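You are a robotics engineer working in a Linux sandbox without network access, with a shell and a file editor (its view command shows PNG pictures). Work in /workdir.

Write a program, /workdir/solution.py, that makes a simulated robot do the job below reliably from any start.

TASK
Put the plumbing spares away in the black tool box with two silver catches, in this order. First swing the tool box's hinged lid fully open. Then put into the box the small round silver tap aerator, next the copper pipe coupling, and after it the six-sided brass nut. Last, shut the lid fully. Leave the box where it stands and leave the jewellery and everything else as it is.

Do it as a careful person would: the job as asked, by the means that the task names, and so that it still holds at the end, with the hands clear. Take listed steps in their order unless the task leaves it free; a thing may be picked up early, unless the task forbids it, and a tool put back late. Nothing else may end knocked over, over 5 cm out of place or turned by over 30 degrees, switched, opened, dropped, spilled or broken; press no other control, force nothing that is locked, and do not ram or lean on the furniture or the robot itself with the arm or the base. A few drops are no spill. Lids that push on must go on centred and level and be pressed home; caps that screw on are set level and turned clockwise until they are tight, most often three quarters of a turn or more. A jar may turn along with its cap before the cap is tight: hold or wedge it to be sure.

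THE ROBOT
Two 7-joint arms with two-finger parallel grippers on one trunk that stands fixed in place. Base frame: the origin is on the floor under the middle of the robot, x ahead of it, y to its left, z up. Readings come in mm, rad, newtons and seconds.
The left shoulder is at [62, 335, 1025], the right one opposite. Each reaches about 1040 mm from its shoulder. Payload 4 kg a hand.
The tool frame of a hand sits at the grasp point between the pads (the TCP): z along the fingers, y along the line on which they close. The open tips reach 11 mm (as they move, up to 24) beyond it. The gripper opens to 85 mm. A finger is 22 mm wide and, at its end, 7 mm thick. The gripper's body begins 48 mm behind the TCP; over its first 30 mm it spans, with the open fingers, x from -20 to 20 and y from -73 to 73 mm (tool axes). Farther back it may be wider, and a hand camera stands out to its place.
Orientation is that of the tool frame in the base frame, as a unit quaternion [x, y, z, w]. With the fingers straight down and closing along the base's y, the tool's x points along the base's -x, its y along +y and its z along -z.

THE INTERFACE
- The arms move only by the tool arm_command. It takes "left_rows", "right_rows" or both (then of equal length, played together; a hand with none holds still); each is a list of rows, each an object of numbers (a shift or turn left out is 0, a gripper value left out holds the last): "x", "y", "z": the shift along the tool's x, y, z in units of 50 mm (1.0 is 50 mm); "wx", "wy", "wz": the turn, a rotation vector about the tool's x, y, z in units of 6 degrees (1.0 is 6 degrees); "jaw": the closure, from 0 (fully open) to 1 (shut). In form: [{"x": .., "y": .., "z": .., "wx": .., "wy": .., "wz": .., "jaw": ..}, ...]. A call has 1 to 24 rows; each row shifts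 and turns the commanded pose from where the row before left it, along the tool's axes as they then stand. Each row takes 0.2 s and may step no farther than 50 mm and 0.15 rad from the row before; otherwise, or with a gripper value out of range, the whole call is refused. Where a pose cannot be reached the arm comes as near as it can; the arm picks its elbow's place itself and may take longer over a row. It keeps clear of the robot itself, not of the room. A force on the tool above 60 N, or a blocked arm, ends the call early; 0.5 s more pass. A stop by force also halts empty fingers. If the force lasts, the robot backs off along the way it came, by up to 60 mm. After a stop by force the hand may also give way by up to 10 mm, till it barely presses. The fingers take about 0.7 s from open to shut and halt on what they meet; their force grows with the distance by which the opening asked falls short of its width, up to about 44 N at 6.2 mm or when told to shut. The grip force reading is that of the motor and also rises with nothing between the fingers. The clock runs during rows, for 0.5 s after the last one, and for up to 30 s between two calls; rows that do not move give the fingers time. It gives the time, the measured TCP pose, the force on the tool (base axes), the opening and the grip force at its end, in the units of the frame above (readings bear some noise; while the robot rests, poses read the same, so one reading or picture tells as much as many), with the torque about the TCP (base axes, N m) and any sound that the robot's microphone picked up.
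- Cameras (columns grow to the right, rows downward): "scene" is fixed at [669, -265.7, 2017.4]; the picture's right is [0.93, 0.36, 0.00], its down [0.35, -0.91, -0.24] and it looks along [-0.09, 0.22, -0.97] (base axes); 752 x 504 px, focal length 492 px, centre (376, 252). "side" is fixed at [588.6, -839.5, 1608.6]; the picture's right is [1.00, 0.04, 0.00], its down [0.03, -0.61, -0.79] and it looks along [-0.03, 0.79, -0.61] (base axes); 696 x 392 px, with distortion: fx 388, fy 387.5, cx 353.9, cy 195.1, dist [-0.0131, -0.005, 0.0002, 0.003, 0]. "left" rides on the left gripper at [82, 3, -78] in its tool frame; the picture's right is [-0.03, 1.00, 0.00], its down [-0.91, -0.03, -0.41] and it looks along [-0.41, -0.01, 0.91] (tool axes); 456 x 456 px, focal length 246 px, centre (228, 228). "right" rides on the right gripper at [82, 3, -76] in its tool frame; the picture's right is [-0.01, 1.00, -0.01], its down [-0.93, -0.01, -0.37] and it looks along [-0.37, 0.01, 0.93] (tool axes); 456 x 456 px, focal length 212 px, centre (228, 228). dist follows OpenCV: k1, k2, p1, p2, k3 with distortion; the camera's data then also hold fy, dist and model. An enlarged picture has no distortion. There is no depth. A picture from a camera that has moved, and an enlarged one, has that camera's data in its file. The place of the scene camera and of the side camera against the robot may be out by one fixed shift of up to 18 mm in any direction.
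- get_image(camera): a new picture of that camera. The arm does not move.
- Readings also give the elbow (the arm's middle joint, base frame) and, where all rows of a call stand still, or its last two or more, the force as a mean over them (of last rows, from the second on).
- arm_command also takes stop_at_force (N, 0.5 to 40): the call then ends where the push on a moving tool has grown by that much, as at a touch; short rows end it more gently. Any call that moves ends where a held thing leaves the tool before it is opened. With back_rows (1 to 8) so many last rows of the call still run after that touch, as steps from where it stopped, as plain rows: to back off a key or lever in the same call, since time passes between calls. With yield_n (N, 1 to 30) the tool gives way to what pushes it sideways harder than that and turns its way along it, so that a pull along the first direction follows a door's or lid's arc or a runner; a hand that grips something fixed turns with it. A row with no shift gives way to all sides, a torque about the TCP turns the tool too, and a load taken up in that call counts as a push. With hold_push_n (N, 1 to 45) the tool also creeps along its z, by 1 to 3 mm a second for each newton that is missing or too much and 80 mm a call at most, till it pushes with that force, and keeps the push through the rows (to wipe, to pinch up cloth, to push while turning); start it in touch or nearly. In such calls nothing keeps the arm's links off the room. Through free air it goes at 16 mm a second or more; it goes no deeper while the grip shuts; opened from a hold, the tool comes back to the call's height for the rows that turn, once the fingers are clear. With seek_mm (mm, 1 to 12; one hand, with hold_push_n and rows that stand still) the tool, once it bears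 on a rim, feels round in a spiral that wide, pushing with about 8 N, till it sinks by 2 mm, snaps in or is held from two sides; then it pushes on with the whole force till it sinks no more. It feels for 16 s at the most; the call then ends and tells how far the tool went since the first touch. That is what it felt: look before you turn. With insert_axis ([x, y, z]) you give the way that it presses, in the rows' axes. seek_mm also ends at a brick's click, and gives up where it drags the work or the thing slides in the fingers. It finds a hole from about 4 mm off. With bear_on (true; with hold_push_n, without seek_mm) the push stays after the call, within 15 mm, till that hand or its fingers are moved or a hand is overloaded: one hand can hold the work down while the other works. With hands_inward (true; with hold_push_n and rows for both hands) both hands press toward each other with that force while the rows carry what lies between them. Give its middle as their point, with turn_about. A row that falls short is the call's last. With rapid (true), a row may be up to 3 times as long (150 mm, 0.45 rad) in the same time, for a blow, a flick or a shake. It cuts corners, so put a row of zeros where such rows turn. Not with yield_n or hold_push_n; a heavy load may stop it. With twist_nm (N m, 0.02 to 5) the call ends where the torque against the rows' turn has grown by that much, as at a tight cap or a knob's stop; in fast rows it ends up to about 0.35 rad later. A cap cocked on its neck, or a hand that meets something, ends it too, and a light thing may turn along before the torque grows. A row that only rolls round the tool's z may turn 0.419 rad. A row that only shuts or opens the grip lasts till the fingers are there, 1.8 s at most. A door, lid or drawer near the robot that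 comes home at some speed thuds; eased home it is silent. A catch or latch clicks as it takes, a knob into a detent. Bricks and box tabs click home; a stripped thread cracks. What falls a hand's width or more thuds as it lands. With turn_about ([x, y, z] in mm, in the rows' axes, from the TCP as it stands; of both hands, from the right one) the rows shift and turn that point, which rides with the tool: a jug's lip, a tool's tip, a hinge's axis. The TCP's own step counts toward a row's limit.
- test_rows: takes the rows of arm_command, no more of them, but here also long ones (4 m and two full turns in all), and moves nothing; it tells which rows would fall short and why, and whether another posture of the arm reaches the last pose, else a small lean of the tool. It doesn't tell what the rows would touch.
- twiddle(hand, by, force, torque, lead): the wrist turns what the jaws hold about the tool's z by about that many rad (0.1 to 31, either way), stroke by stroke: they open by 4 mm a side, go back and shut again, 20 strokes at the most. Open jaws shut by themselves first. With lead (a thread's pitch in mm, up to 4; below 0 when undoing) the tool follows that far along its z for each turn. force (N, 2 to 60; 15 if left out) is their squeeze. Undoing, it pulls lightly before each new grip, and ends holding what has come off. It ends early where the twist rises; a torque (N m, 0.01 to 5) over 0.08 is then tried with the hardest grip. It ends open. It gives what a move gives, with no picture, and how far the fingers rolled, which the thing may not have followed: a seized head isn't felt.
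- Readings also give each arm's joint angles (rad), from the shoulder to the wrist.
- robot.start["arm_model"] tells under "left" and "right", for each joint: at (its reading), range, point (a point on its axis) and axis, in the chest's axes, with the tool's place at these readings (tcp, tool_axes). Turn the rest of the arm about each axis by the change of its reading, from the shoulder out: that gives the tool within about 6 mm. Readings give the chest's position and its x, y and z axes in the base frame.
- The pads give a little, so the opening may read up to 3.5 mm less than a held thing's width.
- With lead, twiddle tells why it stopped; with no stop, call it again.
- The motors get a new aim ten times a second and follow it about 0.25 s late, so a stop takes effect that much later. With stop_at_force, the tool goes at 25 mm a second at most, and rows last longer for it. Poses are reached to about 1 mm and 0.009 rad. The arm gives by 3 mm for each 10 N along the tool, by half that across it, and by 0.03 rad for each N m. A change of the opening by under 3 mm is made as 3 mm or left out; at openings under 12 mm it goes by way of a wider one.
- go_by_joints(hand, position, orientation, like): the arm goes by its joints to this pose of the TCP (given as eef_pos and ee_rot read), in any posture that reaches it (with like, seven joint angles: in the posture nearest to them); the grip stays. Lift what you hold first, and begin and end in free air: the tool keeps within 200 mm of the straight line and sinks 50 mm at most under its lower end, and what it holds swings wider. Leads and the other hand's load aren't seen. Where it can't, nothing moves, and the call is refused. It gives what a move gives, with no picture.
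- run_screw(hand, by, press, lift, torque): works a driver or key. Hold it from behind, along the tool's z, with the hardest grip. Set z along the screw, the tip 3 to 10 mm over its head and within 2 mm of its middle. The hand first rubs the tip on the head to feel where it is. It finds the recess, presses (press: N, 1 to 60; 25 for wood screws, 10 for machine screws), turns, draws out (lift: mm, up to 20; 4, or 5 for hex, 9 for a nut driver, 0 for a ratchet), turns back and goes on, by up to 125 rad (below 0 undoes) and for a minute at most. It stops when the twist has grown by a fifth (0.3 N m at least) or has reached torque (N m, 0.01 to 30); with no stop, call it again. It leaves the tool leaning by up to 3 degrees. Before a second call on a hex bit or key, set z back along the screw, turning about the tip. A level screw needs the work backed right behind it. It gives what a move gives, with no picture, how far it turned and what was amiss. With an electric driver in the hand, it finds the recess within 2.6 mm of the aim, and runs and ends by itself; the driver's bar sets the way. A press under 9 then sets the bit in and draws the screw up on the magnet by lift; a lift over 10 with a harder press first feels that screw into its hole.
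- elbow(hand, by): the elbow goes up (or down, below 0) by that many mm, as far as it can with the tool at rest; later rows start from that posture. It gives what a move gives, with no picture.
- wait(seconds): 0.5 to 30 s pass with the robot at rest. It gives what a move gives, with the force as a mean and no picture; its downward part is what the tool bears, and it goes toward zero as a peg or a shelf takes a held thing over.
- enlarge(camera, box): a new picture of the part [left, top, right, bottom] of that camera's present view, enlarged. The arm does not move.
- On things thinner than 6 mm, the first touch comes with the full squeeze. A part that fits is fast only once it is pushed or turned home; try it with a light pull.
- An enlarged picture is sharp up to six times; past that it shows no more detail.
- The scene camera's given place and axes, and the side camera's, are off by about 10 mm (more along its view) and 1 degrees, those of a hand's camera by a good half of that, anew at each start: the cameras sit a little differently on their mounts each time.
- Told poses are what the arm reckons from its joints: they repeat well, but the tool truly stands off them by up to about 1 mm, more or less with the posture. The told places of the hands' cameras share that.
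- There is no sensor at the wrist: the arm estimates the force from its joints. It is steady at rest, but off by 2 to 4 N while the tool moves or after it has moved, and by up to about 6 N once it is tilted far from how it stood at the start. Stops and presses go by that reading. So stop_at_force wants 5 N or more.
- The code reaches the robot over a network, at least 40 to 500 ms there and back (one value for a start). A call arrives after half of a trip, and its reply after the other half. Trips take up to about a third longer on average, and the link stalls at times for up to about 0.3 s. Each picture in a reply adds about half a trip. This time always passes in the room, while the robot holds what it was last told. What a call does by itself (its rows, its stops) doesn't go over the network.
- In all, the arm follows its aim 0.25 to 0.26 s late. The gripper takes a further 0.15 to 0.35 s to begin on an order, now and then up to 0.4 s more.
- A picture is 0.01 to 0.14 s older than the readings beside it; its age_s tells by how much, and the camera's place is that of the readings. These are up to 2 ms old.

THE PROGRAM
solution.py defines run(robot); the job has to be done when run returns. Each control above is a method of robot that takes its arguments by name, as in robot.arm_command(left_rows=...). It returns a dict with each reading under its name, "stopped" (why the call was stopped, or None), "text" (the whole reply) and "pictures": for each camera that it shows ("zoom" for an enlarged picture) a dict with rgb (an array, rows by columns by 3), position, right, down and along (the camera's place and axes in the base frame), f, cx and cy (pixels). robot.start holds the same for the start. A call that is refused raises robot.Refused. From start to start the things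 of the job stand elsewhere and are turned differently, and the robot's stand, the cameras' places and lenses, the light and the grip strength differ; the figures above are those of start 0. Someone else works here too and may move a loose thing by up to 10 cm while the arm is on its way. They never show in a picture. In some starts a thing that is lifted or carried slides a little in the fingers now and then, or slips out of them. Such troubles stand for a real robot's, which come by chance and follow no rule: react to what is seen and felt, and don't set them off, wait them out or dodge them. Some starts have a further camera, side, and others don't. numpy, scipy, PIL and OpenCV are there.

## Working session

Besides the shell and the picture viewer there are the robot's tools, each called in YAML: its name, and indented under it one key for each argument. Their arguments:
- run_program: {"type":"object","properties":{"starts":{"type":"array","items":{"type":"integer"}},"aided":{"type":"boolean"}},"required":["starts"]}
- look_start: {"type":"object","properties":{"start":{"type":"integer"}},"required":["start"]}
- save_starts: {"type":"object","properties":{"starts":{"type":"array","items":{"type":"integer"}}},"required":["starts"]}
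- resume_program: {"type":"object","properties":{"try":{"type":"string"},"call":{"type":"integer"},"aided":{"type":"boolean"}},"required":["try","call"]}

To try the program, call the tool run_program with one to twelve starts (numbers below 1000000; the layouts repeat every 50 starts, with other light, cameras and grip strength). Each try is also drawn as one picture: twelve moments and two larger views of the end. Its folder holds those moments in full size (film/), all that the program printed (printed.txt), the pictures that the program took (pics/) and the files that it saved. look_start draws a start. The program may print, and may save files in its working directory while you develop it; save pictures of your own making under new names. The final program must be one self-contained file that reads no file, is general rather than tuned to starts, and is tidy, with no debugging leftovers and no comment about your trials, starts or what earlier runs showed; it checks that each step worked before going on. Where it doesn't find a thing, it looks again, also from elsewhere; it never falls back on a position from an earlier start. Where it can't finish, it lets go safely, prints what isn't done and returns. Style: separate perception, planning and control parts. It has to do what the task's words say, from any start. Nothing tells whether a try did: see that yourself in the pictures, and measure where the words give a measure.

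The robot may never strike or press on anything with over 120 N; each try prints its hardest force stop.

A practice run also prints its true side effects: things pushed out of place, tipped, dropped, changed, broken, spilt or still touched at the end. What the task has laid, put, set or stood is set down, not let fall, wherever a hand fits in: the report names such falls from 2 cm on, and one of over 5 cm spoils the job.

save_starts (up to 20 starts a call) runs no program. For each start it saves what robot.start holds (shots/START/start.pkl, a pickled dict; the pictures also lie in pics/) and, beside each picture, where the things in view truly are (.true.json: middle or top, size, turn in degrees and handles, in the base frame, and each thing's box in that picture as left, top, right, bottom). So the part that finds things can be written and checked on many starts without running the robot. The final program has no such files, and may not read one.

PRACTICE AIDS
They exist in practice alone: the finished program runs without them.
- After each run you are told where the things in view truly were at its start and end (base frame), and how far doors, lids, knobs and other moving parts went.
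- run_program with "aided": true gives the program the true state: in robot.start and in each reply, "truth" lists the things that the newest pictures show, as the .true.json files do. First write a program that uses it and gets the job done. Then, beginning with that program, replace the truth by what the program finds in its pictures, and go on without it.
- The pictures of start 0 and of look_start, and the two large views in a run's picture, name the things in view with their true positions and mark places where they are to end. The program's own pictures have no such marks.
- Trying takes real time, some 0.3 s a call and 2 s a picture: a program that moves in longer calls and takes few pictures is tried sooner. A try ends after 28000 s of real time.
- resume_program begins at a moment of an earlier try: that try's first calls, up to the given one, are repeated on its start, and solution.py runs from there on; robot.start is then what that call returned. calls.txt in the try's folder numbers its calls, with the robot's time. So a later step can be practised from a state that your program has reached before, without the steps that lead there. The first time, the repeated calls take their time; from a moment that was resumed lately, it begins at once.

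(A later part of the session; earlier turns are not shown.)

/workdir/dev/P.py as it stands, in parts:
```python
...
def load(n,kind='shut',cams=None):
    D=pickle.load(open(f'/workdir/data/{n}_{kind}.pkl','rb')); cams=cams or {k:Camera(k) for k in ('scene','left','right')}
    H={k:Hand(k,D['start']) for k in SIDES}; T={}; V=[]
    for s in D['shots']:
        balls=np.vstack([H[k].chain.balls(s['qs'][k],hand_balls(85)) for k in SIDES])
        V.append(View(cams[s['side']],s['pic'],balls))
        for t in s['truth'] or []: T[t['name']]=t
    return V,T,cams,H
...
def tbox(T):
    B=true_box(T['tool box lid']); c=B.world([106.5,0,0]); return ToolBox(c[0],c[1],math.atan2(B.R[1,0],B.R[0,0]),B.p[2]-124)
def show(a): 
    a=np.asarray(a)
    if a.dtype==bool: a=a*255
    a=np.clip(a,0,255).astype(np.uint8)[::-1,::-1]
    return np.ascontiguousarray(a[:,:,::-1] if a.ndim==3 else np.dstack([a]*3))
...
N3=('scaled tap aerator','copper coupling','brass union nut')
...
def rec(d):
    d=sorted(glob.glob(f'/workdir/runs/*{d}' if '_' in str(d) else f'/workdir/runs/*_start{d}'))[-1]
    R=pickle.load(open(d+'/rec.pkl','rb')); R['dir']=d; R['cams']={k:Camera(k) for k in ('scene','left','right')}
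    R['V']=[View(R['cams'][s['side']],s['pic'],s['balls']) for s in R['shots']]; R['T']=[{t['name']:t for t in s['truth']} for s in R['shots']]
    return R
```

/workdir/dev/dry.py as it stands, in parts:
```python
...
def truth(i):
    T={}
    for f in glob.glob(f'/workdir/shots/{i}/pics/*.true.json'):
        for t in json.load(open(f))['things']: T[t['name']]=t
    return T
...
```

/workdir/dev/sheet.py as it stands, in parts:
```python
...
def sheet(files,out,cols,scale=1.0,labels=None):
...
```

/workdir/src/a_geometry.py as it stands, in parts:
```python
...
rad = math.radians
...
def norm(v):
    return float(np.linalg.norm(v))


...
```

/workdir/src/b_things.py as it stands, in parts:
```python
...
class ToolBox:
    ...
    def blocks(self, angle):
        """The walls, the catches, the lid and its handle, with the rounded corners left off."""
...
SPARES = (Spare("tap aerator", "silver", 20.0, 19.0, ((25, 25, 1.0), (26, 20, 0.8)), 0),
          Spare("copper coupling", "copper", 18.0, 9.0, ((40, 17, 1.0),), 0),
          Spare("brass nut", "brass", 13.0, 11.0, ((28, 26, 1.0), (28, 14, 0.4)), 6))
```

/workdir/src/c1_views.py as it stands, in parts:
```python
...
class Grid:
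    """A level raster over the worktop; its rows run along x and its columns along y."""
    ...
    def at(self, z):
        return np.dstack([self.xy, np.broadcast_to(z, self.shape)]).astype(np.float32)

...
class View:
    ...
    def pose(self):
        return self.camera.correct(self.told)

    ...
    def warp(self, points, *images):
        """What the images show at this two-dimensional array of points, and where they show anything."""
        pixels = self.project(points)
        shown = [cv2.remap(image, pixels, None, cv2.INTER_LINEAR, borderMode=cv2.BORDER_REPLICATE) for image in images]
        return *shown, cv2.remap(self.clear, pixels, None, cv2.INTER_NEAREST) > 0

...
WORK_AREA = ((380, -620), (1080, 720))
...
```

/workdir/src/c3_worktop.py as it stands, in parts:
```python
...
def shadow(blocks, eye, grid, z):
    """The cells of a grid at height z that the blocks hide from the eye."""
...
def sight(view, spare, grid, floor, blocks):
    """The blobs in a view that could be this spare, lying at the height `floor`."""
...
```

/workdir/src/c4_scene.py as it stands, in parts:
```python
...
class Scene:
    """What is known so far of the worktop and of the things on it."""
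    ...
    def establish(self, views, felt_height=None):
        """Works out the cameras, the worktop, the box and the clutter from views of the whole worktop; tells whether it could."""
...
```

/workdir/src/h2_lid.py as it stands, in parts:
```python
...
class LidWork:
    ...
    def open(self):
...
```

```bash
cd /workdir && cat src/h1_look.py src/h2_lid.py
```

```text
class Mover:
    """Takes the arms through free air."""

    def __init__(self, rig, scene):
        self.rig, self.scene = rig, scene

    def travel(self, hand, goal, accept=lambda q: True):
        """Goes to the goal; tells whether the arm got there in a posture that `accept` takes."""
        for _ in range(3):
            if abs(hand.q[2]) > 0.7 and hand.q[1] > LEAST_LEAN:
                self.rig.raise_elbow(hand)
            hand.aim = hand.pose
            router = Router(hand.chain, hand.balls(), self.scene.room().beside(self.rig.other(hand).body()))
            path = router.route(hand.q, hand.aim, goal, lambda q: accept(q) or accept(hand.chain.raised(q)))
            if path is None:
                return False
            if self.rig.play({hand: path}, settle=2):
                if not accept(hand.q):
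                    self.rig.raise_elbow(hand)
                return accept(hand.q)
        return False

    def begin(self, hand, choices, tries=6):
        """Goes to the start of the first stroke that can be reached and returns what came with it."""
        for stroke, detail in itertools.islice(choices, tries):
            if self.travel(hand, stroke.start, functools.partial(stroke.works_from, hand.chain)):
                return detail
        return None

    def rest(self, *hands):
        """Takes these arms, or both, out of the way."""
        for hand in 2 * list(hands or self.rig.hands.values()):
            if norm(hand.aim.p - rest_pose(hand.side).p) > 20:
                self.travel(hand, rest_pose(hand.side))


# ----------------------------------------------------------------------------
# Control: looking
# ----------------------------------------------------------------------------


class Looker:
    """Takes the cameras to where they see, and keeps the scene up to date."""

    def __init__(self, rig, mover, scene):
        self.rig, self.mover, self.scene = rig, mover, scene

    def snap(self, camera, window=None):
        robot = np.vstack([hand.body() for hand in self.rig.hands.values()])
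        return View(self.scene.cameras[camera], self.rig.picture(camera, window), robot)

    def survey(self):
        """Finds the worktop, the box, the clutter and the spares."""
        views = self._sweep()
        if not self.scene.establish(views):
            views += self._sweep(shift=(-40, 40, 30))
            if not self.scene.establish(views):
                raise Trouble("the tool box is not in sight")
        self.scene.establish(views, self._feel_worktop())
        for spare in SPARES:
            if not self._pick_out(spare, views):
                self.search(spare)

    def search(self, spare, near=None):
        """Looks from one place after another till the spare is found."""
        self.scene.spares.pop(spare, None)
        for views in self._lookouts(near):
            self.scene.take_in(views)
            if self._pick_out(spare, views):
                return True
        return False

    def confirm(self, spare, hand, xy):
        """Tells whether the hand's camera shows the spare near this place. If it does not, the spare is searched for."""
        seen = self.scene.candidates(spare, [self.snap(hand.side)], xy)
        if seen:
            self.scene.note(spare, seen[0])
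        else:
            self.search(spare, xy)
        return bool(seen)

    def look_at(self, xy, reach, count=2):
        """Views of the ground around a place, each from another side."""
        target, views = np.array([*xy, self.scene.worktop]), []
        for _ in range(count):
            for hand in sorted(self.rig.hands.values(), key=lambda h: norm(h.chain.shoulder - target) + norm(h.pose.p - target) / 4):
                poses = list(itertools.islice(look_strokes(hand.chain, self.scene.room(), target, reach, [v.pose.p for v in views]), 4))
                if poses:
                    self.mover.rest(self.rig.other(hand))
                    if self.mover.begin(hand, poses):
                        self.rig.set_opening(FULL_OPENING, hand)
                        views.append(self.snap(hand.side))
                        break
        return views

    def check_box(self):
        """Sees anew where the box stands and how far its lid is open."""
        views = self._from_above([self.scene.box.centre], 380) + self.look_at(self.scene.box.centre, 200)
        if not self.scene.update_box(views) and not self.scene.update_box(self._sweep()):
            raise Trouble("the tool box is not in sight")

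    def _feel_worktop(self):
        """The worktop's height as a light touch on a bare spot gives it, or None."""
        for hand in self.rig.hands.values():
            self.rig.set_opening(0, hand)
            chosen = self.mover.begin(hand, press_strokes(hand.chain, self.scene.room(), spots_on_worktop(self.scene)))
            if chosen:
                tip, spot = chosen
                self.rig.move(hand, tip.at(spot, 18), mm=10, settle=2)
                height = hand.pose.world(tip.point)[2] if self.rig.feel(hand, tip.at(spot, -22)) else None
                self.rig.withdraw({hand: tip.at(spot, 60)}, mm=20)
                return height
        return None

    def _sweep(self, shift=(0, 0, 0)):
        self.mover.rest()
        self.rig.set_opening(FULL_OPENING, *self.rig.hands.values())
        views = [self.snap("scene")]
        for hand in self.rig.hands.values():
            views += [self.snap(hand.side) for pose in survey_poses(hand.side, shift) if self.mover.travel(hand, pose)]
            self.mover.rest(hand)
        return views

    def _from_above(self, places, reach):
        """Enlarged views of these places from the camera over the scene."""
        self.mover.rest()
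        whole = self.snap("scene")
        windows = [whole.window(Grid(xy - reach, xy + reach + 1, reach).at(self.scene.worktop).reshape(-1, 3)) for xy in places]
        return [self.snap("scene", window) for window in windows if window]

    def _lookouts(self, near):
        box = self.scene.box
        if near is not None:
            yield self.look_at(near, 130)
        yield self._from_above([np.array([720, y]) for y in (-380, 0, 380)], 280)
        for x, y in ((200, 120), (200, -120), (0, -290), (-200, -120), (-200, 120), (0, 290)):
            xy = box.pose.world([box.MIDDLE + x, y, 0])[:2]
            if self.scene.clutter.is_behind_edge(xy, -60):
                yield self.look_at(xy, 90)
        if self.scene.lid > box.AJAR:
            yield self.look_at(box.centre, 150)
        yield self._sweep()

    def _pick_out(self, spare, views):
        """Notes where the views show the spare, after a closer look if they leave a doubt; tells whether they do."""
        candidates = self.scene.candidates(spare, views)
        if stands_out(candidates):
            self.scene.note(spare, candidates[0])
            return True
        for candidate in candidates[:3]:
            closer = self.look_at(candidate.xy, 50)
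            self.scene.take_in(closer)
            proven = self.scene.candidates(spare, closer, candidate.xy)
            if stands_out(proven):
                self.scene.note(spare, proven[0])
                return True
        return False


# ----------------------------------------------------------------------------
# Control: the lid
# ----------------------------------------------------------------------------

CLUTTER_GIVES = (0.0, 25.0, 60.0)
PRY_DEPTH, PRY_FORCE = 17.0, 27.0
CLAMP_DEPTH = 15.0
PRESS_FORCE = 42.0


def eased(first, last):
    """Angles from first to last that begin and end slowly."""
    n = max(4, math.ceil(abs(last - first) / rad(2.4)))
    return first + (last - first) * (1 - np.cos(np.pi * np.arange(1, n + 1) / n)) / 2


class Pry:
    """Squeezes the box from two sides with the edges of the finger tips in the seam, and twists them like blades."""

    def __init__(self, rig, blades):
        self.rig, self.blades = rig, blades
        self.lift = {hand: 0.0 for hand in blades}
        self.sag = {hand: np.zeros(3) for hand in blades}

    def run(self):
        """Tells whether the blades have sunk in, as they do when the catch lets go."""
        self._go(7, 14, mm=10)
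        idle = {hand: hand.force for hand in self.blades}
        self._go(-8, 14)
        self._go(-8, -12)
        light = self._span()
        self.lift = {hand: (self._touch(hand) - blade.spot) @ UP for hand, blade in self.blades.items()}
        self._go(-PRY_DEPTH)
        push = np.mean([(hand.force - idle[hand]) @ blade.tip.normal for hand, blade in self.blades.items()])
        depth = float(np.clip(PRY_DEPTH * PRY_FORCE / max(push, 1.0), PRY_DEPTH, 28))
        for hand, blade in self.blades.items():
            self.lift[hand] += float(np.clip(0.5 * ((hand.force - idle[hand]) @ UP + 1), -2, 3))
            self.sag[hand] = turn_vector(blade.tip.R @ hand.pose.R.T) * depth / PRY_DEPTH * UP
        self._go(-depth)
        sunk = max(self._span() - 3.5, light - 7)
        for twist in range(4):
            if self._span() > sunk:
                self._go(-depth, twist=twist)
                self._go(-depth)
        freed = self._span() <= sunk
        self.rig.withdraw({hand: blade.tip.at(blade.spot, 25, 8) for hand, blade in self.blades.items()})
        return freed

    def _touch(self, hand):
        return hand.pose.world(self.blades[hand].tip.point)

    def _span(self):
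        return sum(self._touch(hand) @ blade.tip.normal for hand, blade in self.blades.items())

    def _go(self, off, up=0.0, twist=None, mm=3.0):
        goals = {}
        for hand, (tip, spot, rolls) in self.blades.items():
            roll = BLADE_ROLL * rolls[twist % len(rolls)] if rolls and twist is not None else 0.0
            goal = tip.at(spot, off, up + self.lift[hand], roll)
            goals[hand] = goal.turned(self.sag[hand], goal.world(tip.point))
        if not self.rig.move_together(goals, mm=mm, angle=0.05, settle=3):
            self.rig.move_together(goals, mm=mm, angle=0.05, settle=3)


class LidWork:
    """Opens and shuts the lid."""

    def __init__(self, rig, mover, looker, scene):
        self.rig, self.mover, self.looker, self.scene = rig, mover, looker, scene
        self.hands = list(rig.hands.values())

    def open(self):
        for _ in range(4):
            if self.scene.lid == 0:
                self._unlatch()
            if self.scene.lid > 0:
                self._swing(ToolBox.OPEN)
            self.looker.check_box()
            if self.scene.lid > ToolBox.OPEN - rad(5):
                return
        raise Trouble("the lid does not come fully open")

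    def shut(self):
        self.looker.check_box()
        self.rig.clicked = False
        for _ in range(3):
            if self.scene.lid > 0:
                self._swing(0.0)
                self.looker.check_box()
            if self.scene.lid == 0 and self._press_home():
                return
        raise Trouble("the lid's catch does not take")

    def _rooms(self):
        return [self.scene.surroundings().giving(give) for give in CLUTTER_GIVES]

    def _take_places(self, choices, opening):
        """Brings each hand to the start of one of its strokes and returns what came with them, or None."""
        choices = {hand: list(itertools.islice(strokes, 4)) for hand, strokes in choices.items()}
        if not all(choices.values()):
            return None
        for hand in set(self.hands) - set(choices):
            self.mover.rest(hand)
        self.rig.set_opening(opening, *choices)
        chosen = {hand: self.mover.begin(hand, strokes) for hand, strokes in choices.items()}
        chosen = {hand: chosen[hand] or self.mover.begin(hand, strokes) for hand, strokes in choices.items()}
        return chosen if all(chosen.values()) else None

    def _unlatch(self):
        box = self.scene.box
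        for room, station in itertools.product(self._rooms(), seam_stations(box)):
            choices = {h: list(itertools.islice(wedge_strokes(h.chain, room.plus(box.blocks(0)), *station[h.side]), 4)) for h in self.hands}
            blades = any(blade.rolls for strokes in choices.values() for _, blade in strokes[:1]) and self._take_places(choices, 0)
            if blades:
                self.rig.set_opening(BLADE_OPENING, *[hand for hand, blade in blades.items() if blade.rolls])
                if Pry(self.rig, blades).run():
                    self.scene.lid = box.AJAR
                return
        raise Trouble("the hands cannot get at the lid's seam")

    def _swing(self, finish):
        angles = np.linspace(self.scene.lid, finish, 8)
        if not any(swing(room, angles) for room in self._rooms() for swing in (self._swing_between_hands, self._swing_by_handle)):
            raise Trouble("the hands cannot follow the lid")
        self.scene.lid = finish

    def _swing_between_hands(self, room, angles):
        box = self.scene.box
        ends = {hand: np.sign(box.along @ LEFT) * (1 if hand.side == "left" else -1) for hand in self.hands}
        for out in (165, 140, 115):
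            tips = self._take_places({h: clamp_strokes(h.chain, room, box, ends[h], out, angles) for h in self.hands}, 0)
            if tips:
                break
        else:
            return False

        def poses(angle, off):
            return {hand: tip.at(lid_spot(box, ends[hand], out, angle), off) for hand, tip in tips.items()}

        opening = angles[-1] > angles[0]
        first = angles[0] + rad(2.5) * opening
        last = angles[-1] + (rad(1.5) if opening else -rad(1.0))
        self.rig.move_together(poses(angles[0] - rad(1.5) * opening, 6))
        self.rig.move_together(poses(first, -CLAMP_DEPTH), mm=3, settle=2)
        arc = [poses(angle, -CLAMP_DEPTH) for angle in eased(first, last)]
        self.rig.play({hand: [step[hand] for step in arc] for hand in tips}, settle=2)
        self.rig.withdraw({hand: tip.at(hand.pose.world(tip.point), 30) for hand, tip in tips.items()})
        return True

    def _swing_by_handle(self, room, angles):
        box = self.scene.box
        for hand in sorted(self.hands, key=lambda h: h.chain.shoulder @ box.front):
            chosen = self._take_places({hand: handle_strokes(hand.chain, room, box, angles)}, HANDLE_OPENING)
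            if chosen:
                break
        else:
            return False
        grip = chosen[hand]
        last = angles[-1] - rad(3.0) * (angles[-1] < angles[0])
        self.rig.move(hand, box.lid(angles[0]).then(grip), mm=8, settle=1)
        self.rig.set_opening(0, hand)
        if abs(hand.opening - box.HANDLE_WIDTH) < 6:
            self.rig.play({hand: [box.lid(angle).then(grip) for angle in eased(angles[0], last)]}, settle=2)
        self.rig.set_opening(HANDLE_OPENING, hand)
        self.rig.withdraw({hand: hand.aim.shifted(hand.aim.R @ grip.R.T @ UP * 45)})
        return True

    def _press_home(self):
        """Presses on the lid, harder till its catch has been heard to take; tells whether it has."""
        box = self.scene.box
        front = box.pose.world([box.FRONT, 0, 0])
        spots = [box.pose.world([out, along, box.LID_TOP]) for out in (175, 150) for along in range(-120, 121, 60)]
        for room, hand in itertools.product(self._rooms(), sorted(self.hands, key=lambda h: norm(h.chain.shoulder - front))):
            chosen = self._take_places({hand: press_strokes(hand.chain, room.plus(box.blocks(box.AJAR)), spots)}, 0)
            if chosen:
                break
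        else:
            raise Trouble("no hand can press on the lid")
        tip, spot = chosen[hand]
        self.rig.move(hand, tip.at(spot, 14), mm=10, settle=3)
        idle = hand.force
        for depth in range(2, 33, 5):
            self.rig.move(hand, tip.at(spot, -depth), mm=3, settle=3)
            if (hand.force - idle) @ UP > (12 if self.rig.clicked else PRESS_FORCE):
                break
        self.rig.withdraw({hand: tip.at(spot, 45)})
        return self.rig.clicked
```

```bash
cd /workdir && cat src/h3_spares.py; cat dev/mk.sh dev/xlog.py dev/P.py dev/ed.py dev/tplan.py dev/par.sh
```

```text
# ----------------------------------------------------------------------------
# Control: the spares
# ----------------------------------------------------------------------------

OVER_THE_RIM = 165.0
EASY_COST, AWKWARD_COST = 15.0, 25.0
Fetch = namedtuple("Fetch", "cost hand stroke grip")


def least_cost(fetches):
    return min((fetch.cost for fetch in fetches), default=math.inf)


class SpareWork:
    """Picks the spares up and sets them down."""

    def __init__(self, rig, mover, looker, scene):
        self.rig, self.mover, self.looker, self.scene = rig, mover, looker, scene

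    def clear_the_lid(self):
        """Sets aside any spare that could hardly be taken from where it lies once the lid stands open."""
        scene = self.scene
        for spare in SPARES:
            for _ in range(4):
                if spare not in scene.spares:
                    break
                later, now = (least_cost(self._fetches(spare, scene.spares[spare], lid)) for lid in (ToolBox.OPEN, scene.lid))
                if later <= max(AWKWARD_COST, now + 10) or self._set_aside(spare):
                    break

    def put_away(self, spare):
        scene = self.scene
        for _ in range(10):
            if spare not in scene.spares and not self.looker.search(spare):
                raise Trouble(f"the {spare.name} is not in sight")
            spots = self._spots_in_box(spare)
            fetches = self._fetches(spare, scene.spares[spare], scene.lid)
            direct = self._deliverable(spare, fetches, spots, OVER_THE_RIM)
            if not direct or least_cost(direct) > max(AWKWARD_COST, least_cost(fetches) + 10):
                self._set_aside(spare)
            elif self._carry(spare, direct, spots, OVER_THE_RIM) and scene.is_in_box(spare):
                return
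        raise Trouble(f"the {spare.name} cannot be brought into the box")

    def _room(self, lid):
        return self.scene.surroundings().plus(self.scene.box.blocks(lid)).giving(30)

    def _spots_in_box(self, spare):
        return spots_in_box(self.scene.box, [s.xy for other, s in self.scene.spares.items() if other != spare])

    def _deliverable(self, spare, fetches, spots, height):
        """Those of the fetches after which the hand could set the spare down on one of the spots."""
        room, unable, kept = self._room(self.scene.lid).without(spare.name), set(), []
        for fetch in fetches:
            if fetch.hand not in unable and next(put_strokes(fetch.hand.chain, room, fetch.grip, spots, height), None):
                kept.append(fetch)
            else:
                unable.add(fetch.hand)
        return kept

    def _fetches(self, spare, sighting, lid):
        """The best few ways for each hand to take the spare, with the lid at this angle."""
        found = []
        for finely in (False, True):
            if least_cost(found) > EASY_COST:
                for hand in self.rig.hands.values():
                    strokes = take_strokes(hand.chain, self._room(lid), spare, sighting, finely)
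                    found += [Fetch(cost, hand, stroke, grip) for cost, stroke, grip in itertools.islice(strokes, 3)]
        return sorted(found, key=lambda fetch: fetch.cost + norm(fetch.hand.pose.p - fetch.grip.centre) / 300)

    def _set_aside(self, spare):
        """Carries the spare to a bare place from which it can easily go into the box."""
        scene = self.scene
        if least_cost(self._fetches(spare, scene.spares[spare], scene.lid)) > AWKWARD_COST:
            scene.take_in(self.looker.look_at(scene.spares[spare].xy, 90))
        sighting, room = scene.spares[spare], self._room(ToolBox.OPEN)
        grip, _ = next(grips(spare, sighting, False))
        chains = [hand.chain for hand in self.rig.hands.values()]
        finisher = next((chain for spot in self._spots_in_box(spare) for chain in chains
                         if next(put_strokes(chain, room, grip, [spot], OVER_THE_RIM), None)), None)
        if finisher is None:
            raise Trouble("no hand reaches into the box")

        def cost(spot):
            there = sighting._replace(xy=spot[:2], yaw=bearing_from(finisher, spot))
            return next(take_strokes(finisher, room, spare, there), [math.inf])[0] + norm(there.xy - sighting.xy) / 80

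        rated = sorted(((cost(spot), spot) for spot in spots_on_worktop(scene)), key=lambda pair: pair[0])
        spots = [spot for rating, spot in rated if rating < AWKWARD_COST]
        return self._carry(spare, self._deliverable(spare, self._fetches(spare, sighting, scene.lid), spots, STAND_OFF), spots, STAND_OFF)

    def _carry(self, spare, fetches, spots, height):
        """Takes the spare to one of the spots and sees where it lies afterwards; tells whether it was set down."""
        for _, hand, stroke, grip in fetches:
            self.mover.rest(self.rig.other(hand))
            if self.mover.begin(hand, [(stroke, grip)]):
                break
        else:
            raise Trouble(f"no hand can get at the {spare.name}")
        self.rig.set_opening(grip.opening, hand)
        expected = self.scene.spares[spare]
        if not self.looker.confirm(spare, hand, expected.xy) or not self.scene.spares[spare].lies_like(expected):
            return False
        grip = grip.moved_to(self.scene.spares.pop(spare).xy)
        try:
            if self._take(hand, grip):
                place = self._put(hand, grip, spots, height)
                if not self.looker.confirm(spare, hand, place[:2]) and spare not in self.scene.spares:
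                    self.scene.note(spare, expected._replace(xy=place[:2], floor=place[2] - grip.lift))
                return True
        except Slip:
            self.rig.withdraw({hand: hand.pose.shifted(UP * 30)})
        self.looker.search(spare, hand.pose.p[:2])
        return False

    def _take(self, hand, grip):
        """Goes in from the stand-off, grips and comes back; tells whether the fingers hold something of the right width."""
        self.rig.move(hand, grip.pose.shifted(-grip.pose.R[:, 2] * 38), mm=15, settle=1)
        if self.rig.move(hand, grip.pose, mm=5, stop_at_force=10) or norm(hand.pose.p - grip.pose.p) < 4:
            self.rig.set_opening(0, hand)
            if EMPTY_OPENING < hand.opening < grip.width + 7:
                hand.load = grip.load
            else:
                self.rig.set_opening(grip.opening, hand)
        self.rig.withdraw({hand: grip.stand_off}, mm=15)
        return hand.load is not None

    def _put(self, hand, grip, spots, height):
        """Sets the held spare down on one of the spots, or else back where it was; returns where its centre is."""
        room = self._room(self.scene.lid)
        pose = self.mover.begin(hand, put_strokes(hand.chain, room, grip, spots, height), tries=12)
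        if pose is None:
            if not self.mover.travel(hand, grip.stand_off):
                raise Trouble("a hand finds no way to set its spare down")
            pose = grip.pose
        above = hand.aim
        self.rig.withdraw({hand: pose.shifted(UP * 20)}, mm=20)
        self.rig.feel(hand, pose.shifted(-UP * 10))
        place = hand.pose.world(grip.load[:3])
        hand.load = None
        self.rig.set_opening(hand.opening + 14, hand)
        self.rig.withdraw({hand: above}, mm=20)
        return place


# ----------------------------------------------------------------------------
# The job
# ----------------------------------------------------------------------------


def run(robot):
    rig, scene = Rig(robot), Scene()
    mover = Mover(rig, scene)
    looker = Looker(rig, mover, scene)
    lid, spares = LidWork(rig, mover, looker, scene), SpareWork(rig, mover, looker, scene)
    steps = [("find the box and the spares", looker.survey),
             ("make room for the lid", spares.clear_the_lid),
             ("open the lid", lid.open),
             *[(f"put the {spare.name} into the box", functools.partial(spares.put_away, spare)) for spare in SPARES],
             ("shut the lid", lid.shut)]
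    try:
        while steps:
            steps[0][1]()
            steps.pop(0)
        print("The spares are in the tool box and its lid is shut.")
    except (Trouble, robot.Refused) as trouble:
        print(f"Stopped: {trouble}. Not done: {'; '.join(name for name, _ in steps)}.")
    mover.rest()
#!/bin/bash
cd /workdir; cat src/*.py dev/xbase.py dev/$1.py > solution.py


# ---- development logging ----
import time as _time
NAMES=dict(zip([s.name for s in SPARES],('scaled tap aerator','copper coupling','brass union nut')))
REC=dict(shots=[],events=[]); TRUE={}; PHASE=['survey']; DETAIL=[]
def log(*a): DETAIL.append(' '.join(str(x) for x in a))
def say(*a): print(*a); log(*a)
def wrap(cls,name,after=None,before=None):
    f=getattr(cls,name)
    def g(s,*a,**k):
        if before: before(s,*a,**k)
        r=f(s,*a,**k)
        if after: after(s,r,*a,**k)
        return r
    setattr(cls,name,g)
def picture(s,camera,window=None):
    r=s.robot.get_image(camera=camera) if window is None else s.robot.enlarge(camera=camera,box=window)
    pic=r['pictures'][camera if window is None else 'zoom']
    for t in r.get('truth') or []: TRUE[t['name']]=t
    REC['shots'].append(dict(side=camera,zoom=window,pic=pic,truth=list(TRUE.values()),seen=[t['name'] for t in r.get('truth') or []],phase=PHASE[0],balls=np.vstack([h.body() for h in s.hands.values()]),qs={k:h.q for k,h in s.hands.items()}))
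    return pic
Rig.picture=picture
def _snap(s,v,*a): v.n=len(REC['shots'])-1
wrap(Looker,'snap',_snap)
def _box(s,ok,views):
    REC['events'].append(('box',[v.n for v in views]))
    t=TRUE.get('tool box lid')
    if t and ok:
        B=true_box(t); REC.setdefault('B0',B); e=B.local(s.box.pose.world([106.5,0,0]))-[106.5,0,0]; dy=math.degrees(turn_vector(B.R.T@s.box.pose.R)[2]); mv=norm(B.p-REC['B0'].p)
        (say if np.abs(e[:2]).max()>5 or (abs(e[2])>2 and s.clutter) or abs(dy)>.8 or mv>8 or abs(math.degrees(s.lid)-t['now'])>3 else log)('box err',e.round(1),'%.1f lid %.0f/%.1f moved %.0f'%(dy,math.degrees(s.lid),t['now'],mv))
    else: (log if ok else say)('box',ok,ok and (s.box.centre.round(),round(math.degrees(s.box.yaw),1),round(math.degrees(s.lid))))
wrap(Scene,'update_box',_box)
def _cand(s,r,spare,views,near=None):
    REC['events'].append(('cand',spare.name,[v.n for v in views],near))
    t=TRUE.get(NAMES[spare.name]); c=np.array(t['centre'][:2]) if t else 0
    odd=not r or (t and norm(r[0].xy-c)>5)
    (say if odd else log)('cand',spare.name[-4:],[v.n for v in views][-2:],[('%.2f'%x.score,(x.xy-c).round(1).tolist(),'%dx%d'%(x.length,x.width)) for x in r[:2]],t and round(t['centre'][2]-s.worktop,1))
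wrap(Scene,'candidates',_cand)
wrap(Looker,'search',before=lambda s,sp,near=None: say('SEARCH',sp.name,near))
wrap(Mover,'travel',lambda s,r,h,g,*a: r or say('no travel',PHASE[0],h.side,g.p.round()))
def _pry(s,r):
    t=lid_truth(s.rig.robot.get_image(camera='scene')) if TRUE else None
    (log if r else say)('pry',r,t and (t['now'],REC['B0'].local(t['pivot']).round(1)))
wrap(Pry,'run',_pry)
wrap(Pry,'_go',lambda s,r,*a,**k: log(' go',a,k,'span %.1f'%s._span(),[(float((s._touch(h)-b.spot)[2].round(1)),h.force.round().tolist()) for h,b in s.blades.items()]))
wrap(LidWork,'open',before=lambda s:PHASE.__setitem__(0,'open'))
wrap(LidWork,'shut',before=lambda s:PHASE.__setitem__(0,'shut'))
wrap(LidWork,'_swing_between_hands',lambda s,r,room,a: r and (say if room.give else log)('between hands',room.give))
wrap(LidWork,'_swing_by_handle',lambda s,r,room,a: r and (say if room.give else log)('by handle',room.give))
wrap(LidWork,'_press_home',lambda s,r:(log if r else say)('press',r))
wrap(SpareWork,'put_away',before=lambda s,sp:PHASE.__setitem__(0,sp.name))
wrap(SpareWork,'_set_aside',before=lambda s,sp:say('ASIDE',sp.name))
wrap(SpareWork,'_carry',before=lambda s,sp,f,*a:(say if not f or f[0].cost>15 else log)('carry',sp.name,[(x.hand.side,round(x.cost),x.grip.tilt,round(x.grip.width),round(x.grip.opening)) for x in f[:1]]))
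wrap(SpareWork,'_take',lambda s,r,h,g:(log if r else say)('take',r,h.opening))
wrap(SpareWork,'_put',lambda s,r,h,g,*a:log('put at floor %.1f'%(r[2]-g.lift-s.scene.worktop)))
def _tk(s,reply):
    log('  t%.0f'%reply['time'],*['%s %s f%s w%.1f'%(k[0],np.round(reply[k+'_eef_pos']).astype(int),np.round(reply[k+'_ft_force']).astype(int),reply[k+'_gripper_width']) for k in SIDES],*notes(reply['text']))
    if reply['stopped'] and 'as was asked' not in reply['text'] or ('out of reach' in reply['text'] and 'row 1' not in reply['text']):
        print('STOP',PHASE[0],round(reply['time']),[n[:60] for n in notes(reply['text'])])
Rig.take=_take; wrap(Rig,'take',before=_tk)
_run=run
def run(robot):
    t=_time.process_time()
    for x in robot.start.get('truth') or []: TRUE[x['name']]=x
    try: _run(robot)
    finally:
        REC['start']={k:v for k,v in robot.start.items() if k!='pictures'}; REC.pop('B0',0)
        log('cpu %.0f s, %d pictures'%(_time.process_time()-t,len(REC['shots'])))
        pickle.dump(REC,open('rec.pkl','wb')); open('detail.txt','w').write('\n'.join(DETAIL))
"""loads all src pieces + data helpers"""
import glob,pickle,time,sys,os
from sheet import sheet
VERB=[0]
def DEBUG(*a):
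    if VERB[0]: print(*[round(float(x),2) if isinstance(x,(float,np.floating)) else x for x in a])
for _f in sorted(glob.glob('/workdir/src/*.py')): exec(compile(open(_f).read(),_f,'exec'))
exec(open('/workdir/dev/xbase.py').read())
STARTS=sorted(int(os.path.basename(f).split('_')[0]) for f in glob.glob('/workdir/data/*_shut.pkl'))
def load(n,kind='shut',cams=None):
    D=pickle.load(open(f'/workdir/data/{n}_{kind}.pkl','rb')); cams=cams or {k:Camera(k) for k in ('scene','left','right')}
    H={k:Hand(k,D['start']) for k in SIDES}; T={}; V=[]
    for s in D['shots']:
        balls=np.vstack([H[k].chain.balls(s['qs'][k],hand_balls(85)) for k in SIDES])
        V.append(View(cams[s['side']],s['pic'],balls))
        for t in s['truth'] or []: T[t['name']]=t
    return V,T,cams,H
def calibrated(n,kind='shut'):
    f=f'/workdir/data/{n}_cal.pkl'
    if not os.path.exists(f):
        V,T,cams,H=load(n); z=calibrate(V,810.,50); pickle.dump((z,{k:c.error for k,c in cams.items()}),open(f,'wb'))
    z,E=pickle.load(open(f,'rb')); V,T,cams,H=load(n,kind)
    for k in E: cams[k].error=E[k]
    return V,T,z,H
def tbox(T):
    B=true_box(T['tool box lid']); c=B.world([106.5,0,0]); return ToolBox(c[0],c[1],math.atan2(B.R[1,0],B.R[0,0]),B.p[2]-124)
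def show(a): 
    a=np.asarray(a)
    if a.dtype==bool: a=a*255
    a=np.clip(a,0,255).astype(np.uint8)[::-1,::-1]
    return np.ascontiguousarray(a[:,:,::-1] if a.ndim==3 else np.dstack([a]*3))
def scene_of(V,z):
    sc=Scene(); sc.worktop=z; sc.update_box(V); sc.clutter=Clutter(z); sc.take_in(V)
    for sp in SPARES:
        c=sc.candidates(sp,V)
        if c: sc.note(sp,c[0])
    return sc
def draw(sc,view=None):
    G=Clutter.GRID
    im=cv2.applyColorMap((np.searchsorted(Clutter.LEVELS,sc.relief.heights)*28).astype(np.uint8),cv2.COLORMAP_TURBO)
    for b in sc.box.blocks(ToolBox.OPEN)+[spare_block(*i) for i in sc.spares.items()]:
        cv2.polylines(im,[cv2.convexHull(G.index(b.corners()[:,:2])[:,::-1].round().astype(np.int32))],True,(255,255,255) if b.name!='lid' else (0,255,255))
    return np.ascontiguousarray(im[::-1,::-1])
N3=('scaled tap aerator','copper coupling','brass union nut')
class FR: pass
def truth_scene(n):
    from dry import truth
    T=truth(n); st=pickle.load(open(f'/workdir/shots/{n}/start.pkl','rb')); H={k:Hand(k,st) for k in SIDES}
    sc=Scene(); sc.box=tbox(T); sc.worktop=sc.box.worktop; sc.clutter=Clutter(sc.worktop); sc.clutter.heights[:]=0
    for sp,k in zip(SPARES,N3): sc.note(sp,Sighting(np.array(T[k]['centre'][:2]),sc.worktop,rad(T[k]['yaw']),*T[k]['size'][:2],1))
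    return sc,H,T
def rec(d):
    d=sorted(glob.glob(f'/workdir/runs/*{d}' if '_' in str(d) else f'/workdir/runs/*_start{d}'))[-1]
    R=pickle.load(open(d+'/rec.pkl','rb')); R['dir']=d; R['cams']={k:Camera(k) for k in ('scene','left','right')}
    R['V']=[View(R['cams'][s['side']],s['pic'],s['balls']) for s in R['shots']]; R['T']=[{t['name']:t for t in s['truth']} for s in R['shots']]
    return R
def sub(f,a,b,c=1):
    f='/workdir/'+f; s=open(f).read(); assert a in s,(f,a); open(f,'w').write(s.replace(a,b) if c==0 else s.replace(a,b,c))
def between(f,a,b,new):
    """replace from the start of a up to (not including) b; b None = end"""
    f='/workdir/'+f; s=open(f).read(); i=s.index(a); j=s.index(b,i+1) if b else len(s); open(f,'w').write(s[:i]+new+s[j:])
"""plays the planning of the spares on a scene without moving"""
from P import *
class W(SpareWork):
    def _carry(s,spare,F,spots,h):
        if not F: raise Trouble('NONE '+spare.name)
        f=F[0]; old=s.scene.spares.pop(spare); p=next(put_strokes(f.hand.chain,s._room(s.scene.lid),f.grip,spots,h),None)
        if p is None: raise Trouble('NOPUT '+spare.name)
        c=p[1].world(f.grip.load[:3]); s.scene.note(spare,old._replace(xy=c[:2],yaw=old.yaw+turn_vector(axes_zy(UP,p[1].R[:,1])@axes_zy(UP,f.grip.pose.R[:,1]).T)[2]))
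        out.append('%s:%s%.0f t%d>%.0f%s'%(spare.name[0],f.hand.side[0],f.cost,f.grip.tilt,math.degrees(math.acos(-p[1].R[2,2])),'' if h>100 else '@%d,%d'%tuple(c[:2]))); return True
for n in [int(a) for a in sys.argv[1:]]:
    if n<30: sc,H,T=truth_scene(n); G=Clutter.GRID.xy; sc.clutter.bare[:]=(G[...,0]>min(s.xy[0] for s in sc.spares.values())-30)&(G[...,0]<850)&(G[...,1]>-230)
    else: V,T,z,H=calibrated(n); sc=scene_of(V,z)
    rig=FR(); rig.hands=H; lk=FR(); lk.look_at=lambda *a:[]; w=W(rig,None,lk,sc); out=[]; t=time.time()
    try:
        w.clear_the_lid(); sc.lid=ToolBox.OPEN; out.append('|')
        for sp in SPARES: w.put_away(sp)
    except Trouble as e: out.append(str(e))
    print(n,*out,'%.0fs'%(time.time()-t),flush=True)
#!/bin/bash
p=$1; shift; OMP_NUM_THREADS=1 xargs -n3 -P2 python $p <<< "$@" | sort -n -s -k1,1
```

```bash
cd /workdir && cat dev/xbase.py; ls runs | tail -20; ls runs/037_start60; cat dev/sheet.py; du -sh runs
```

```text
import pickle
np.set_printoptions(precision=2,suppress=True,linewidth=200)
def notes(t): return [l[:100] for l in t.split('\n') if l.split(':')[0].replace(' ','_').split('_')[0] not in ('time','left','right','chest','stops') or 'reach' in l]
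_take=Rig.take
def take(s,reply):
    if reply['stopped'] or ('out of reach' in reply['text'] and 'row 1' not in reply['text']):
        print('STOP',round(reply['time']),notes(reply['text']),[(np.round(reply[k+'_eef_pos']).tolist(),np.round(reply[k+'_ft_force']).tolist()) for k in SIDES])
    return _take(s,reply)
Rig.take=take
def lid_truth(rep):
    for t in rep.get('truth',[]):
        if t['name']=='tool box lid': return t
def true_box(t):
    a=-unit(t['axis']); a[2]=0; a=unit(a)
    if t['now']<30:
        f=np.array(t['handles'][0])-t['pivot']; f[2]=0; a=cross(UP,unit(f))
    return Pose(np.array(t['pivot'],float),np.column_stack([cross(a,UP),a,UP]))
def simple_room(B):
    O=Pose(np.zeros(3),EYE); z=B.p[2]-124
    return [block('top',O,(380,-2000,0),(1500,2000,z+25)),block('pole',O,(-40,-40,0),(40,40,2000)),block('box',B,(4,-196,-124),(209,196,54)),block('handle',B,(95,-85,50),(118,85,74))]
def travel(rig,hand,goal,blocks,then=()):
    o=rig.other(hand); room=Room(blocks,o.chain.balls(o.q,hand_balls(o.opening)))
    path=Router(hand.chain,hand_balls(hand.opening),room).route(hand.q,hand.aim,goal,lambda q: not then or hand.chain.follow(sample([goal,*then]),q) is not None)
    if path is None: raise Trouble('no route '+hand.side)
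    if not rig.play({hand:path}): print('travel',notes(rig.text))
032_start6
033_start7
034_start10
034_start6
035_start50
035_start51
035_start57
035_start65
035_start66
035_start79
036_start100
036_start54
036_start55
036_start61
037_start115
037_start116
037_start56
037_start58
037_start60
037_start77
calls.txt
detail.txt
film
film.png
pics
printed.txt
rec.pkl
solution.py
import sys,cv2,numpy as np
def sheet(files,out,cols,scale=1.0,labels=None):
    ims=[]
    for i,f in enumerate(files):
        im=cv2.imread(f) if isinstance(f,str) else f
        if im is None: im=np.zeros((100,100,3),np.uint8)
        im=cv2.resize(im,None,fx=scale,fy=scale,interpolation=cv2.INTER_AREA if scale<1 else cv2.INTER_CUBIC)
        im=im.copy()
        cv2.putText(im,str(labels[i] if labels else i),(4,16),0,0.55,(0,255,255),2)
        ims.append(im)
    h=max(i.shape[0] for i in ims);w=max(i.shape[1] for i in ims)
    rows=(len(ims)+cols-1)//cols
    S=np.zeros((rows*h,cols*w,3),np.uint8)
    for k,im in enumerate(ims):
        S[k//cols*h:k//cols*h+im.shape[0],k%cols*w:k%cols*w+im.shape[1]]=im
    cv2.imwrite(out,S)
1.2G	runs
```

View /workdir/start0/pics/000_scene.png

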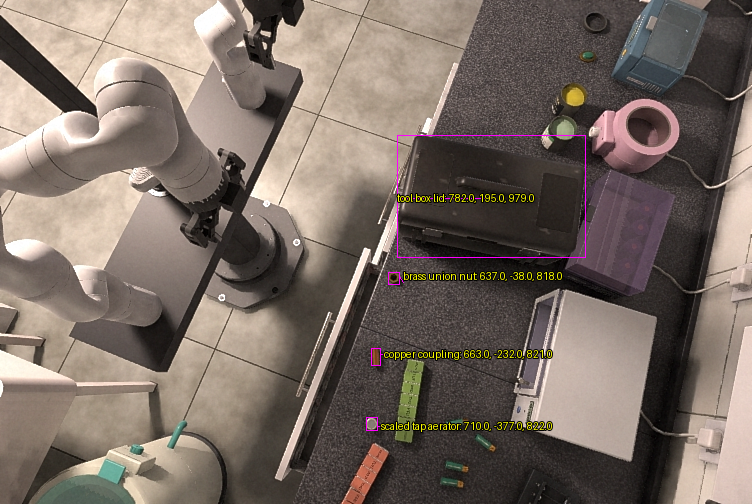

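```bash
cd /workdir/dev && cat > mkset.py <<'EOF'
"""calibrates each recorded run once; saves camera errors, casts, worktop"""
from P import *
for d in sys.argv[1:]:
    R=rec(d); f=R['dir']+'/cal.pkl'
    if os.path.exists(f): continue
    ev=R['events'][0][1]; sc=Scene(); sc.cameras=R['cams']
    V=[R['V'][i] for i in ev]; ok=sc.establish(V)
    t=[T for T in R['T'] if 'tool box lid' in T]
    if t: sc.establish(V,tbox(t[0]).worktop)
    pickle.dump(dict(z=sc.worktop,cams={k:(c.error,c.cast) for k,c in sc.cameras.items()},bare=sc.clutter.bare,edge=sc.clutter.front_edge),open(f,'wb'))
    print(d,ok,sc.worktop,len(R['V']))
EOF
cat >> P.py <<'EOF'
def recal(d):
    R=rec(d); C=pickle.load(open(R['dir']+'/cal.pkl','rb')); R.update(z=C['z'],bare=C['bare'],edge=C['edge'])
    for k,(e,c) in C['cams'].items(): R['cams'][k].error=e; R['cams'][k].cast=c
    return R
RUNS=sorted(os.path.basename(os.path.dirname(f)) for f in glob.glob('/workdir/runs/*/rec.pkl'))
EOF
ls ../runs/*/rec.pkl; ./par.sh mkset.py $(ls ../runs/*/rec.pkl | cut -d/ -f3)
```

```text
../runs/036_start100/rec.pkl
../runs/036_start54/rec.pkl
../runs/036_start55/rec.pkl
../runs/036_start61/rec.pkl
../runs/037_start115/rec.pkl
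../runs/037_start116/rec.pkl
../runs/037_start56/rec.pkl
../runs/037_start58/rec.pkl
../runs/037_start60/rec.pkl
../runs/037_start77/rec.pkl
036_start100 True 812.0001028810167 32
036_start54 True 812.9994146328494 26
036_start55 True 803.0002340126438 29
036_start61 True 820.0002927002964 26
037_start115 True 816.0016839598526 33
037_start116 True 815.0060736562236 27
037_start77 True 808.9946639145498 40
037_start56 True 807.0003299863755 30
037_start58 True 817.9996215016007 27
037_start60 True 809.996895764567 138
```

```bash
cd /workdir/dev && cat > crops.py <<'EOF'
from P import *
k=int(sys.argv[1]); sp=SPARES[k]; TR=[];FA=[]
def crop(v,xy,z):
    g=Grid(xy-36,xy+36,0.8); im=v.warp(g.at(z),v.rgb)[0]; return show(np.clip(im*1.3,0,255))
for d in RUNS:
    R=recal(d); z=R['z']
    for i,(v,T) in enumerate(zip(R['V'],R['T'])):
        if 'start60' in d and i>25 and i%4: continue
        if N3[k] not in T or 'tool box lid' not in T: continue
        b=tbox(T); bl=b.blocks(rad(T['tool box lid']['now'])); c=np.array(T[N3[k]]['centre'])
        S=sight(v,sp,Grid(*WORK_AREA,1.5),z,bl)
        pt=np.array([[[*c[:2],z+sp.look_height]]],np.float32); g=Grid(c[:2]-1,c[:2]+1,1)
        vis=v.warp(pt,v.rgb)[1][0,0] and not shadow(bl,v.pose.p,g,z+sp.look_height).any() and c[2]<z+25 and N3[k] in R['shots'][i]['seen']
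        t=[s for s in S if norm(s.xy-c[:2])<9]
        if vis: TR.append((t[0].score if t else 0,crop(v,c[:2],z+sp.look_height),'%s/%d'%(d[9:],i)))
        FA+=[(s.score,crop(v,s.xy,z+sp.look_height),'%s/%d'%(d[9:],i)) for s in S if norm(s.xy-c[:2])>=9 and s.score>.2]
TR.sort(key=lambda t:t[0]); FA.sort(key=lambda t:-t[0])
print(len(TR),np.percentile([t[0] for t in TR],[5,10,25,50,75]).round(2),len(FA))
def sh(L,f):
    ims=[]
    for s,im,l in L:
        im=im.copy(); cv2.putText(im,'%.2f'%s,(1,10),0,.35,(0,255,255)); cv2.putText(im,l,(1,87),0,.35,(0,255,255)); ims.append(im)
    sheet(ims,f,14,labels=['']*len(ims))
sh(TR[:56]+TR[56::max(1,(len(TR)-56)//14)][:14]+FA[:70],'../view/crops.png')
EOF
time python crops.py 0
```

```text
190 [0.19 0.42 0.76 0.92 0.97] 1461
real	0m17.353s
user	0m17.667s
sys	0m0.848s
```

View /workdir/view/crops.png

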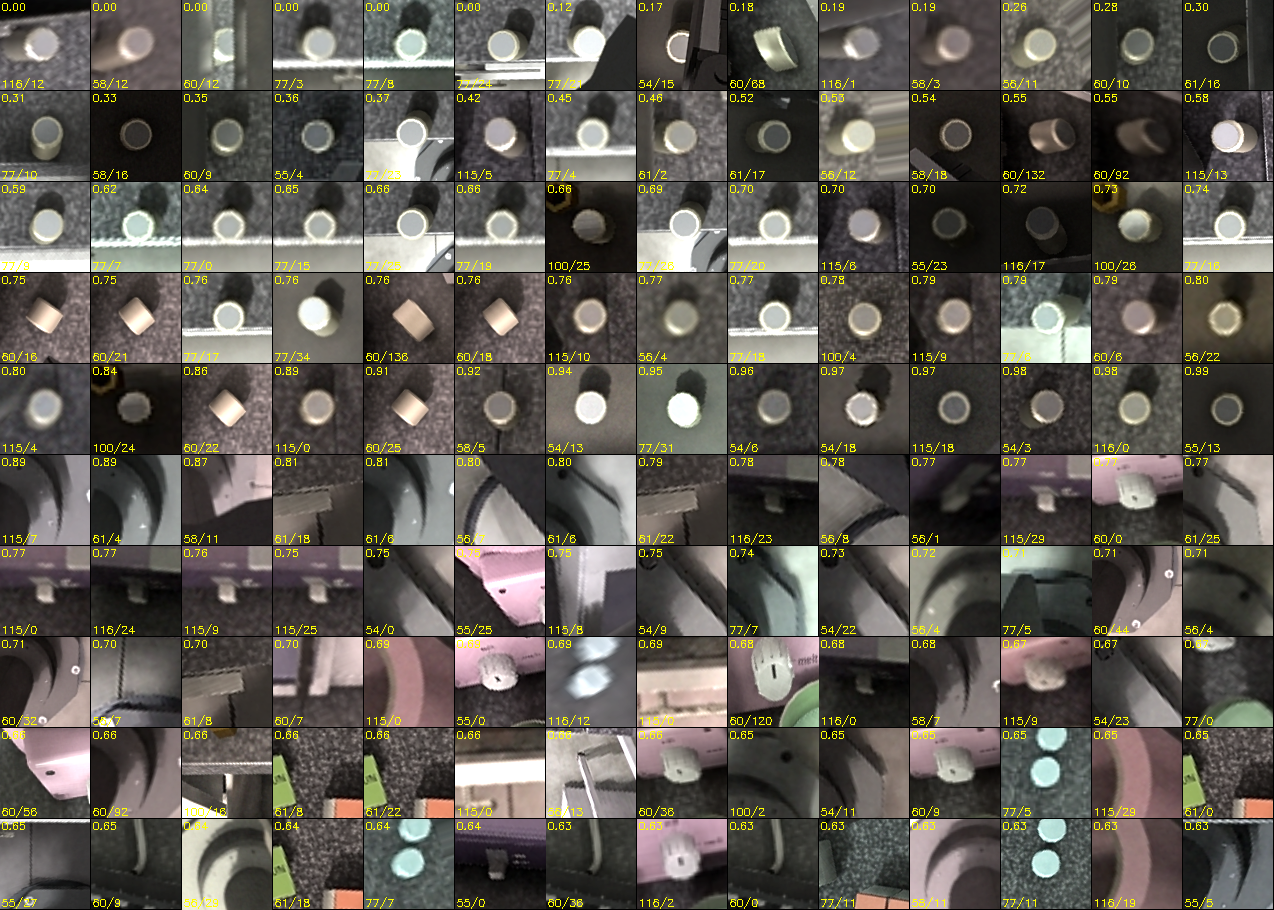

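```bash
cd /workdir/dev && python - <<'EOF'
from dry import truth
from collections import Counter,defaultdict
S=defaultdict(Counter)
for n in range(30):
    for k,t in truth(n).items(): S[k][tuple(round(x) for x in t.get('size',()))]+=1
for k,c in S.items(): print(k,dict(c.most_common(4)))
EOF
```

```text
tool box lid {(): 30}
scaled tap aerator {(26, 25, 20): 30}
copper coupling {(40, 18, 18): 30}
brass union nut {(28, 24, 13): 30}
weekly pill box Monday lid {(): 3}
weekly pill box Tuesday lid {(): 3}
weekly pill box Wednesday lid {(): 3}
weekly pill box Thursday lid {(): 3}
weekly pill box Friday lid {(): 3}
weekly pill box Saturday lid {(): 2}
weekly pill box Sunday lid {(): 2}
weekly pill box {(182, 36, 20): 2}
```

```bash
cd /workdir/dev && python - <<'EOF'
from P import *
from dry import truth
for k in N3: print(k,[round(truth(n)[k]['centre'][2]-tbox(truth(n)).worktop) for n in range(30)])
print(truth(3)[N3[0]])
R=recal(77); ims=[cv2.cvtColor(R['V'][i].rgb,cv2.COLOR_RGB2BGR) for i in (2,5,7)]
R=recal(116); ims+=[cv2.cvtColor(R['V'][i].rgb,cv2.COLOR_RGB2BGR) for i in (1,5,12)]
sheet(ims,'../view/a.png',3)
EOF
```

```text
scaled tap aerator [10, 9, 10, 9, 9, 10, 9, 10, 10, 9, 9, 10, 10, 9, 9, 10, 9, 9, 9, 10, 9, 10, 10, 10, 9, 10, 10, 10, 10, 10]
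copper coupling [9, 9, 9, 8, 9, 9, 9, 9, 9, 9, 9, 9, 9, 9, 9, 9, 9, 9, 9, 9, 9, 9, 9, 9, 9, 9, 9, 9, 9, 9]
brass union nut [6, 6, 6, 6, 6, 6, 6, 6, 6, 6, 6, 6, 6, 6, 6, 6, 6, 6, 6, 6, 6, 6, 6, 6, 6, 6, 6, 6, 6, 6]
{'name': 'scaled tap aerator', 'centre': [607.0, -274.0, 816.0], 'size': [26.0, 25.0, 20.0], 'yaw': -117.0, 'tilt': 0, 'foot_top_z': [806.0, 826.0], 'box': [18, 249, 35, 262]}
```

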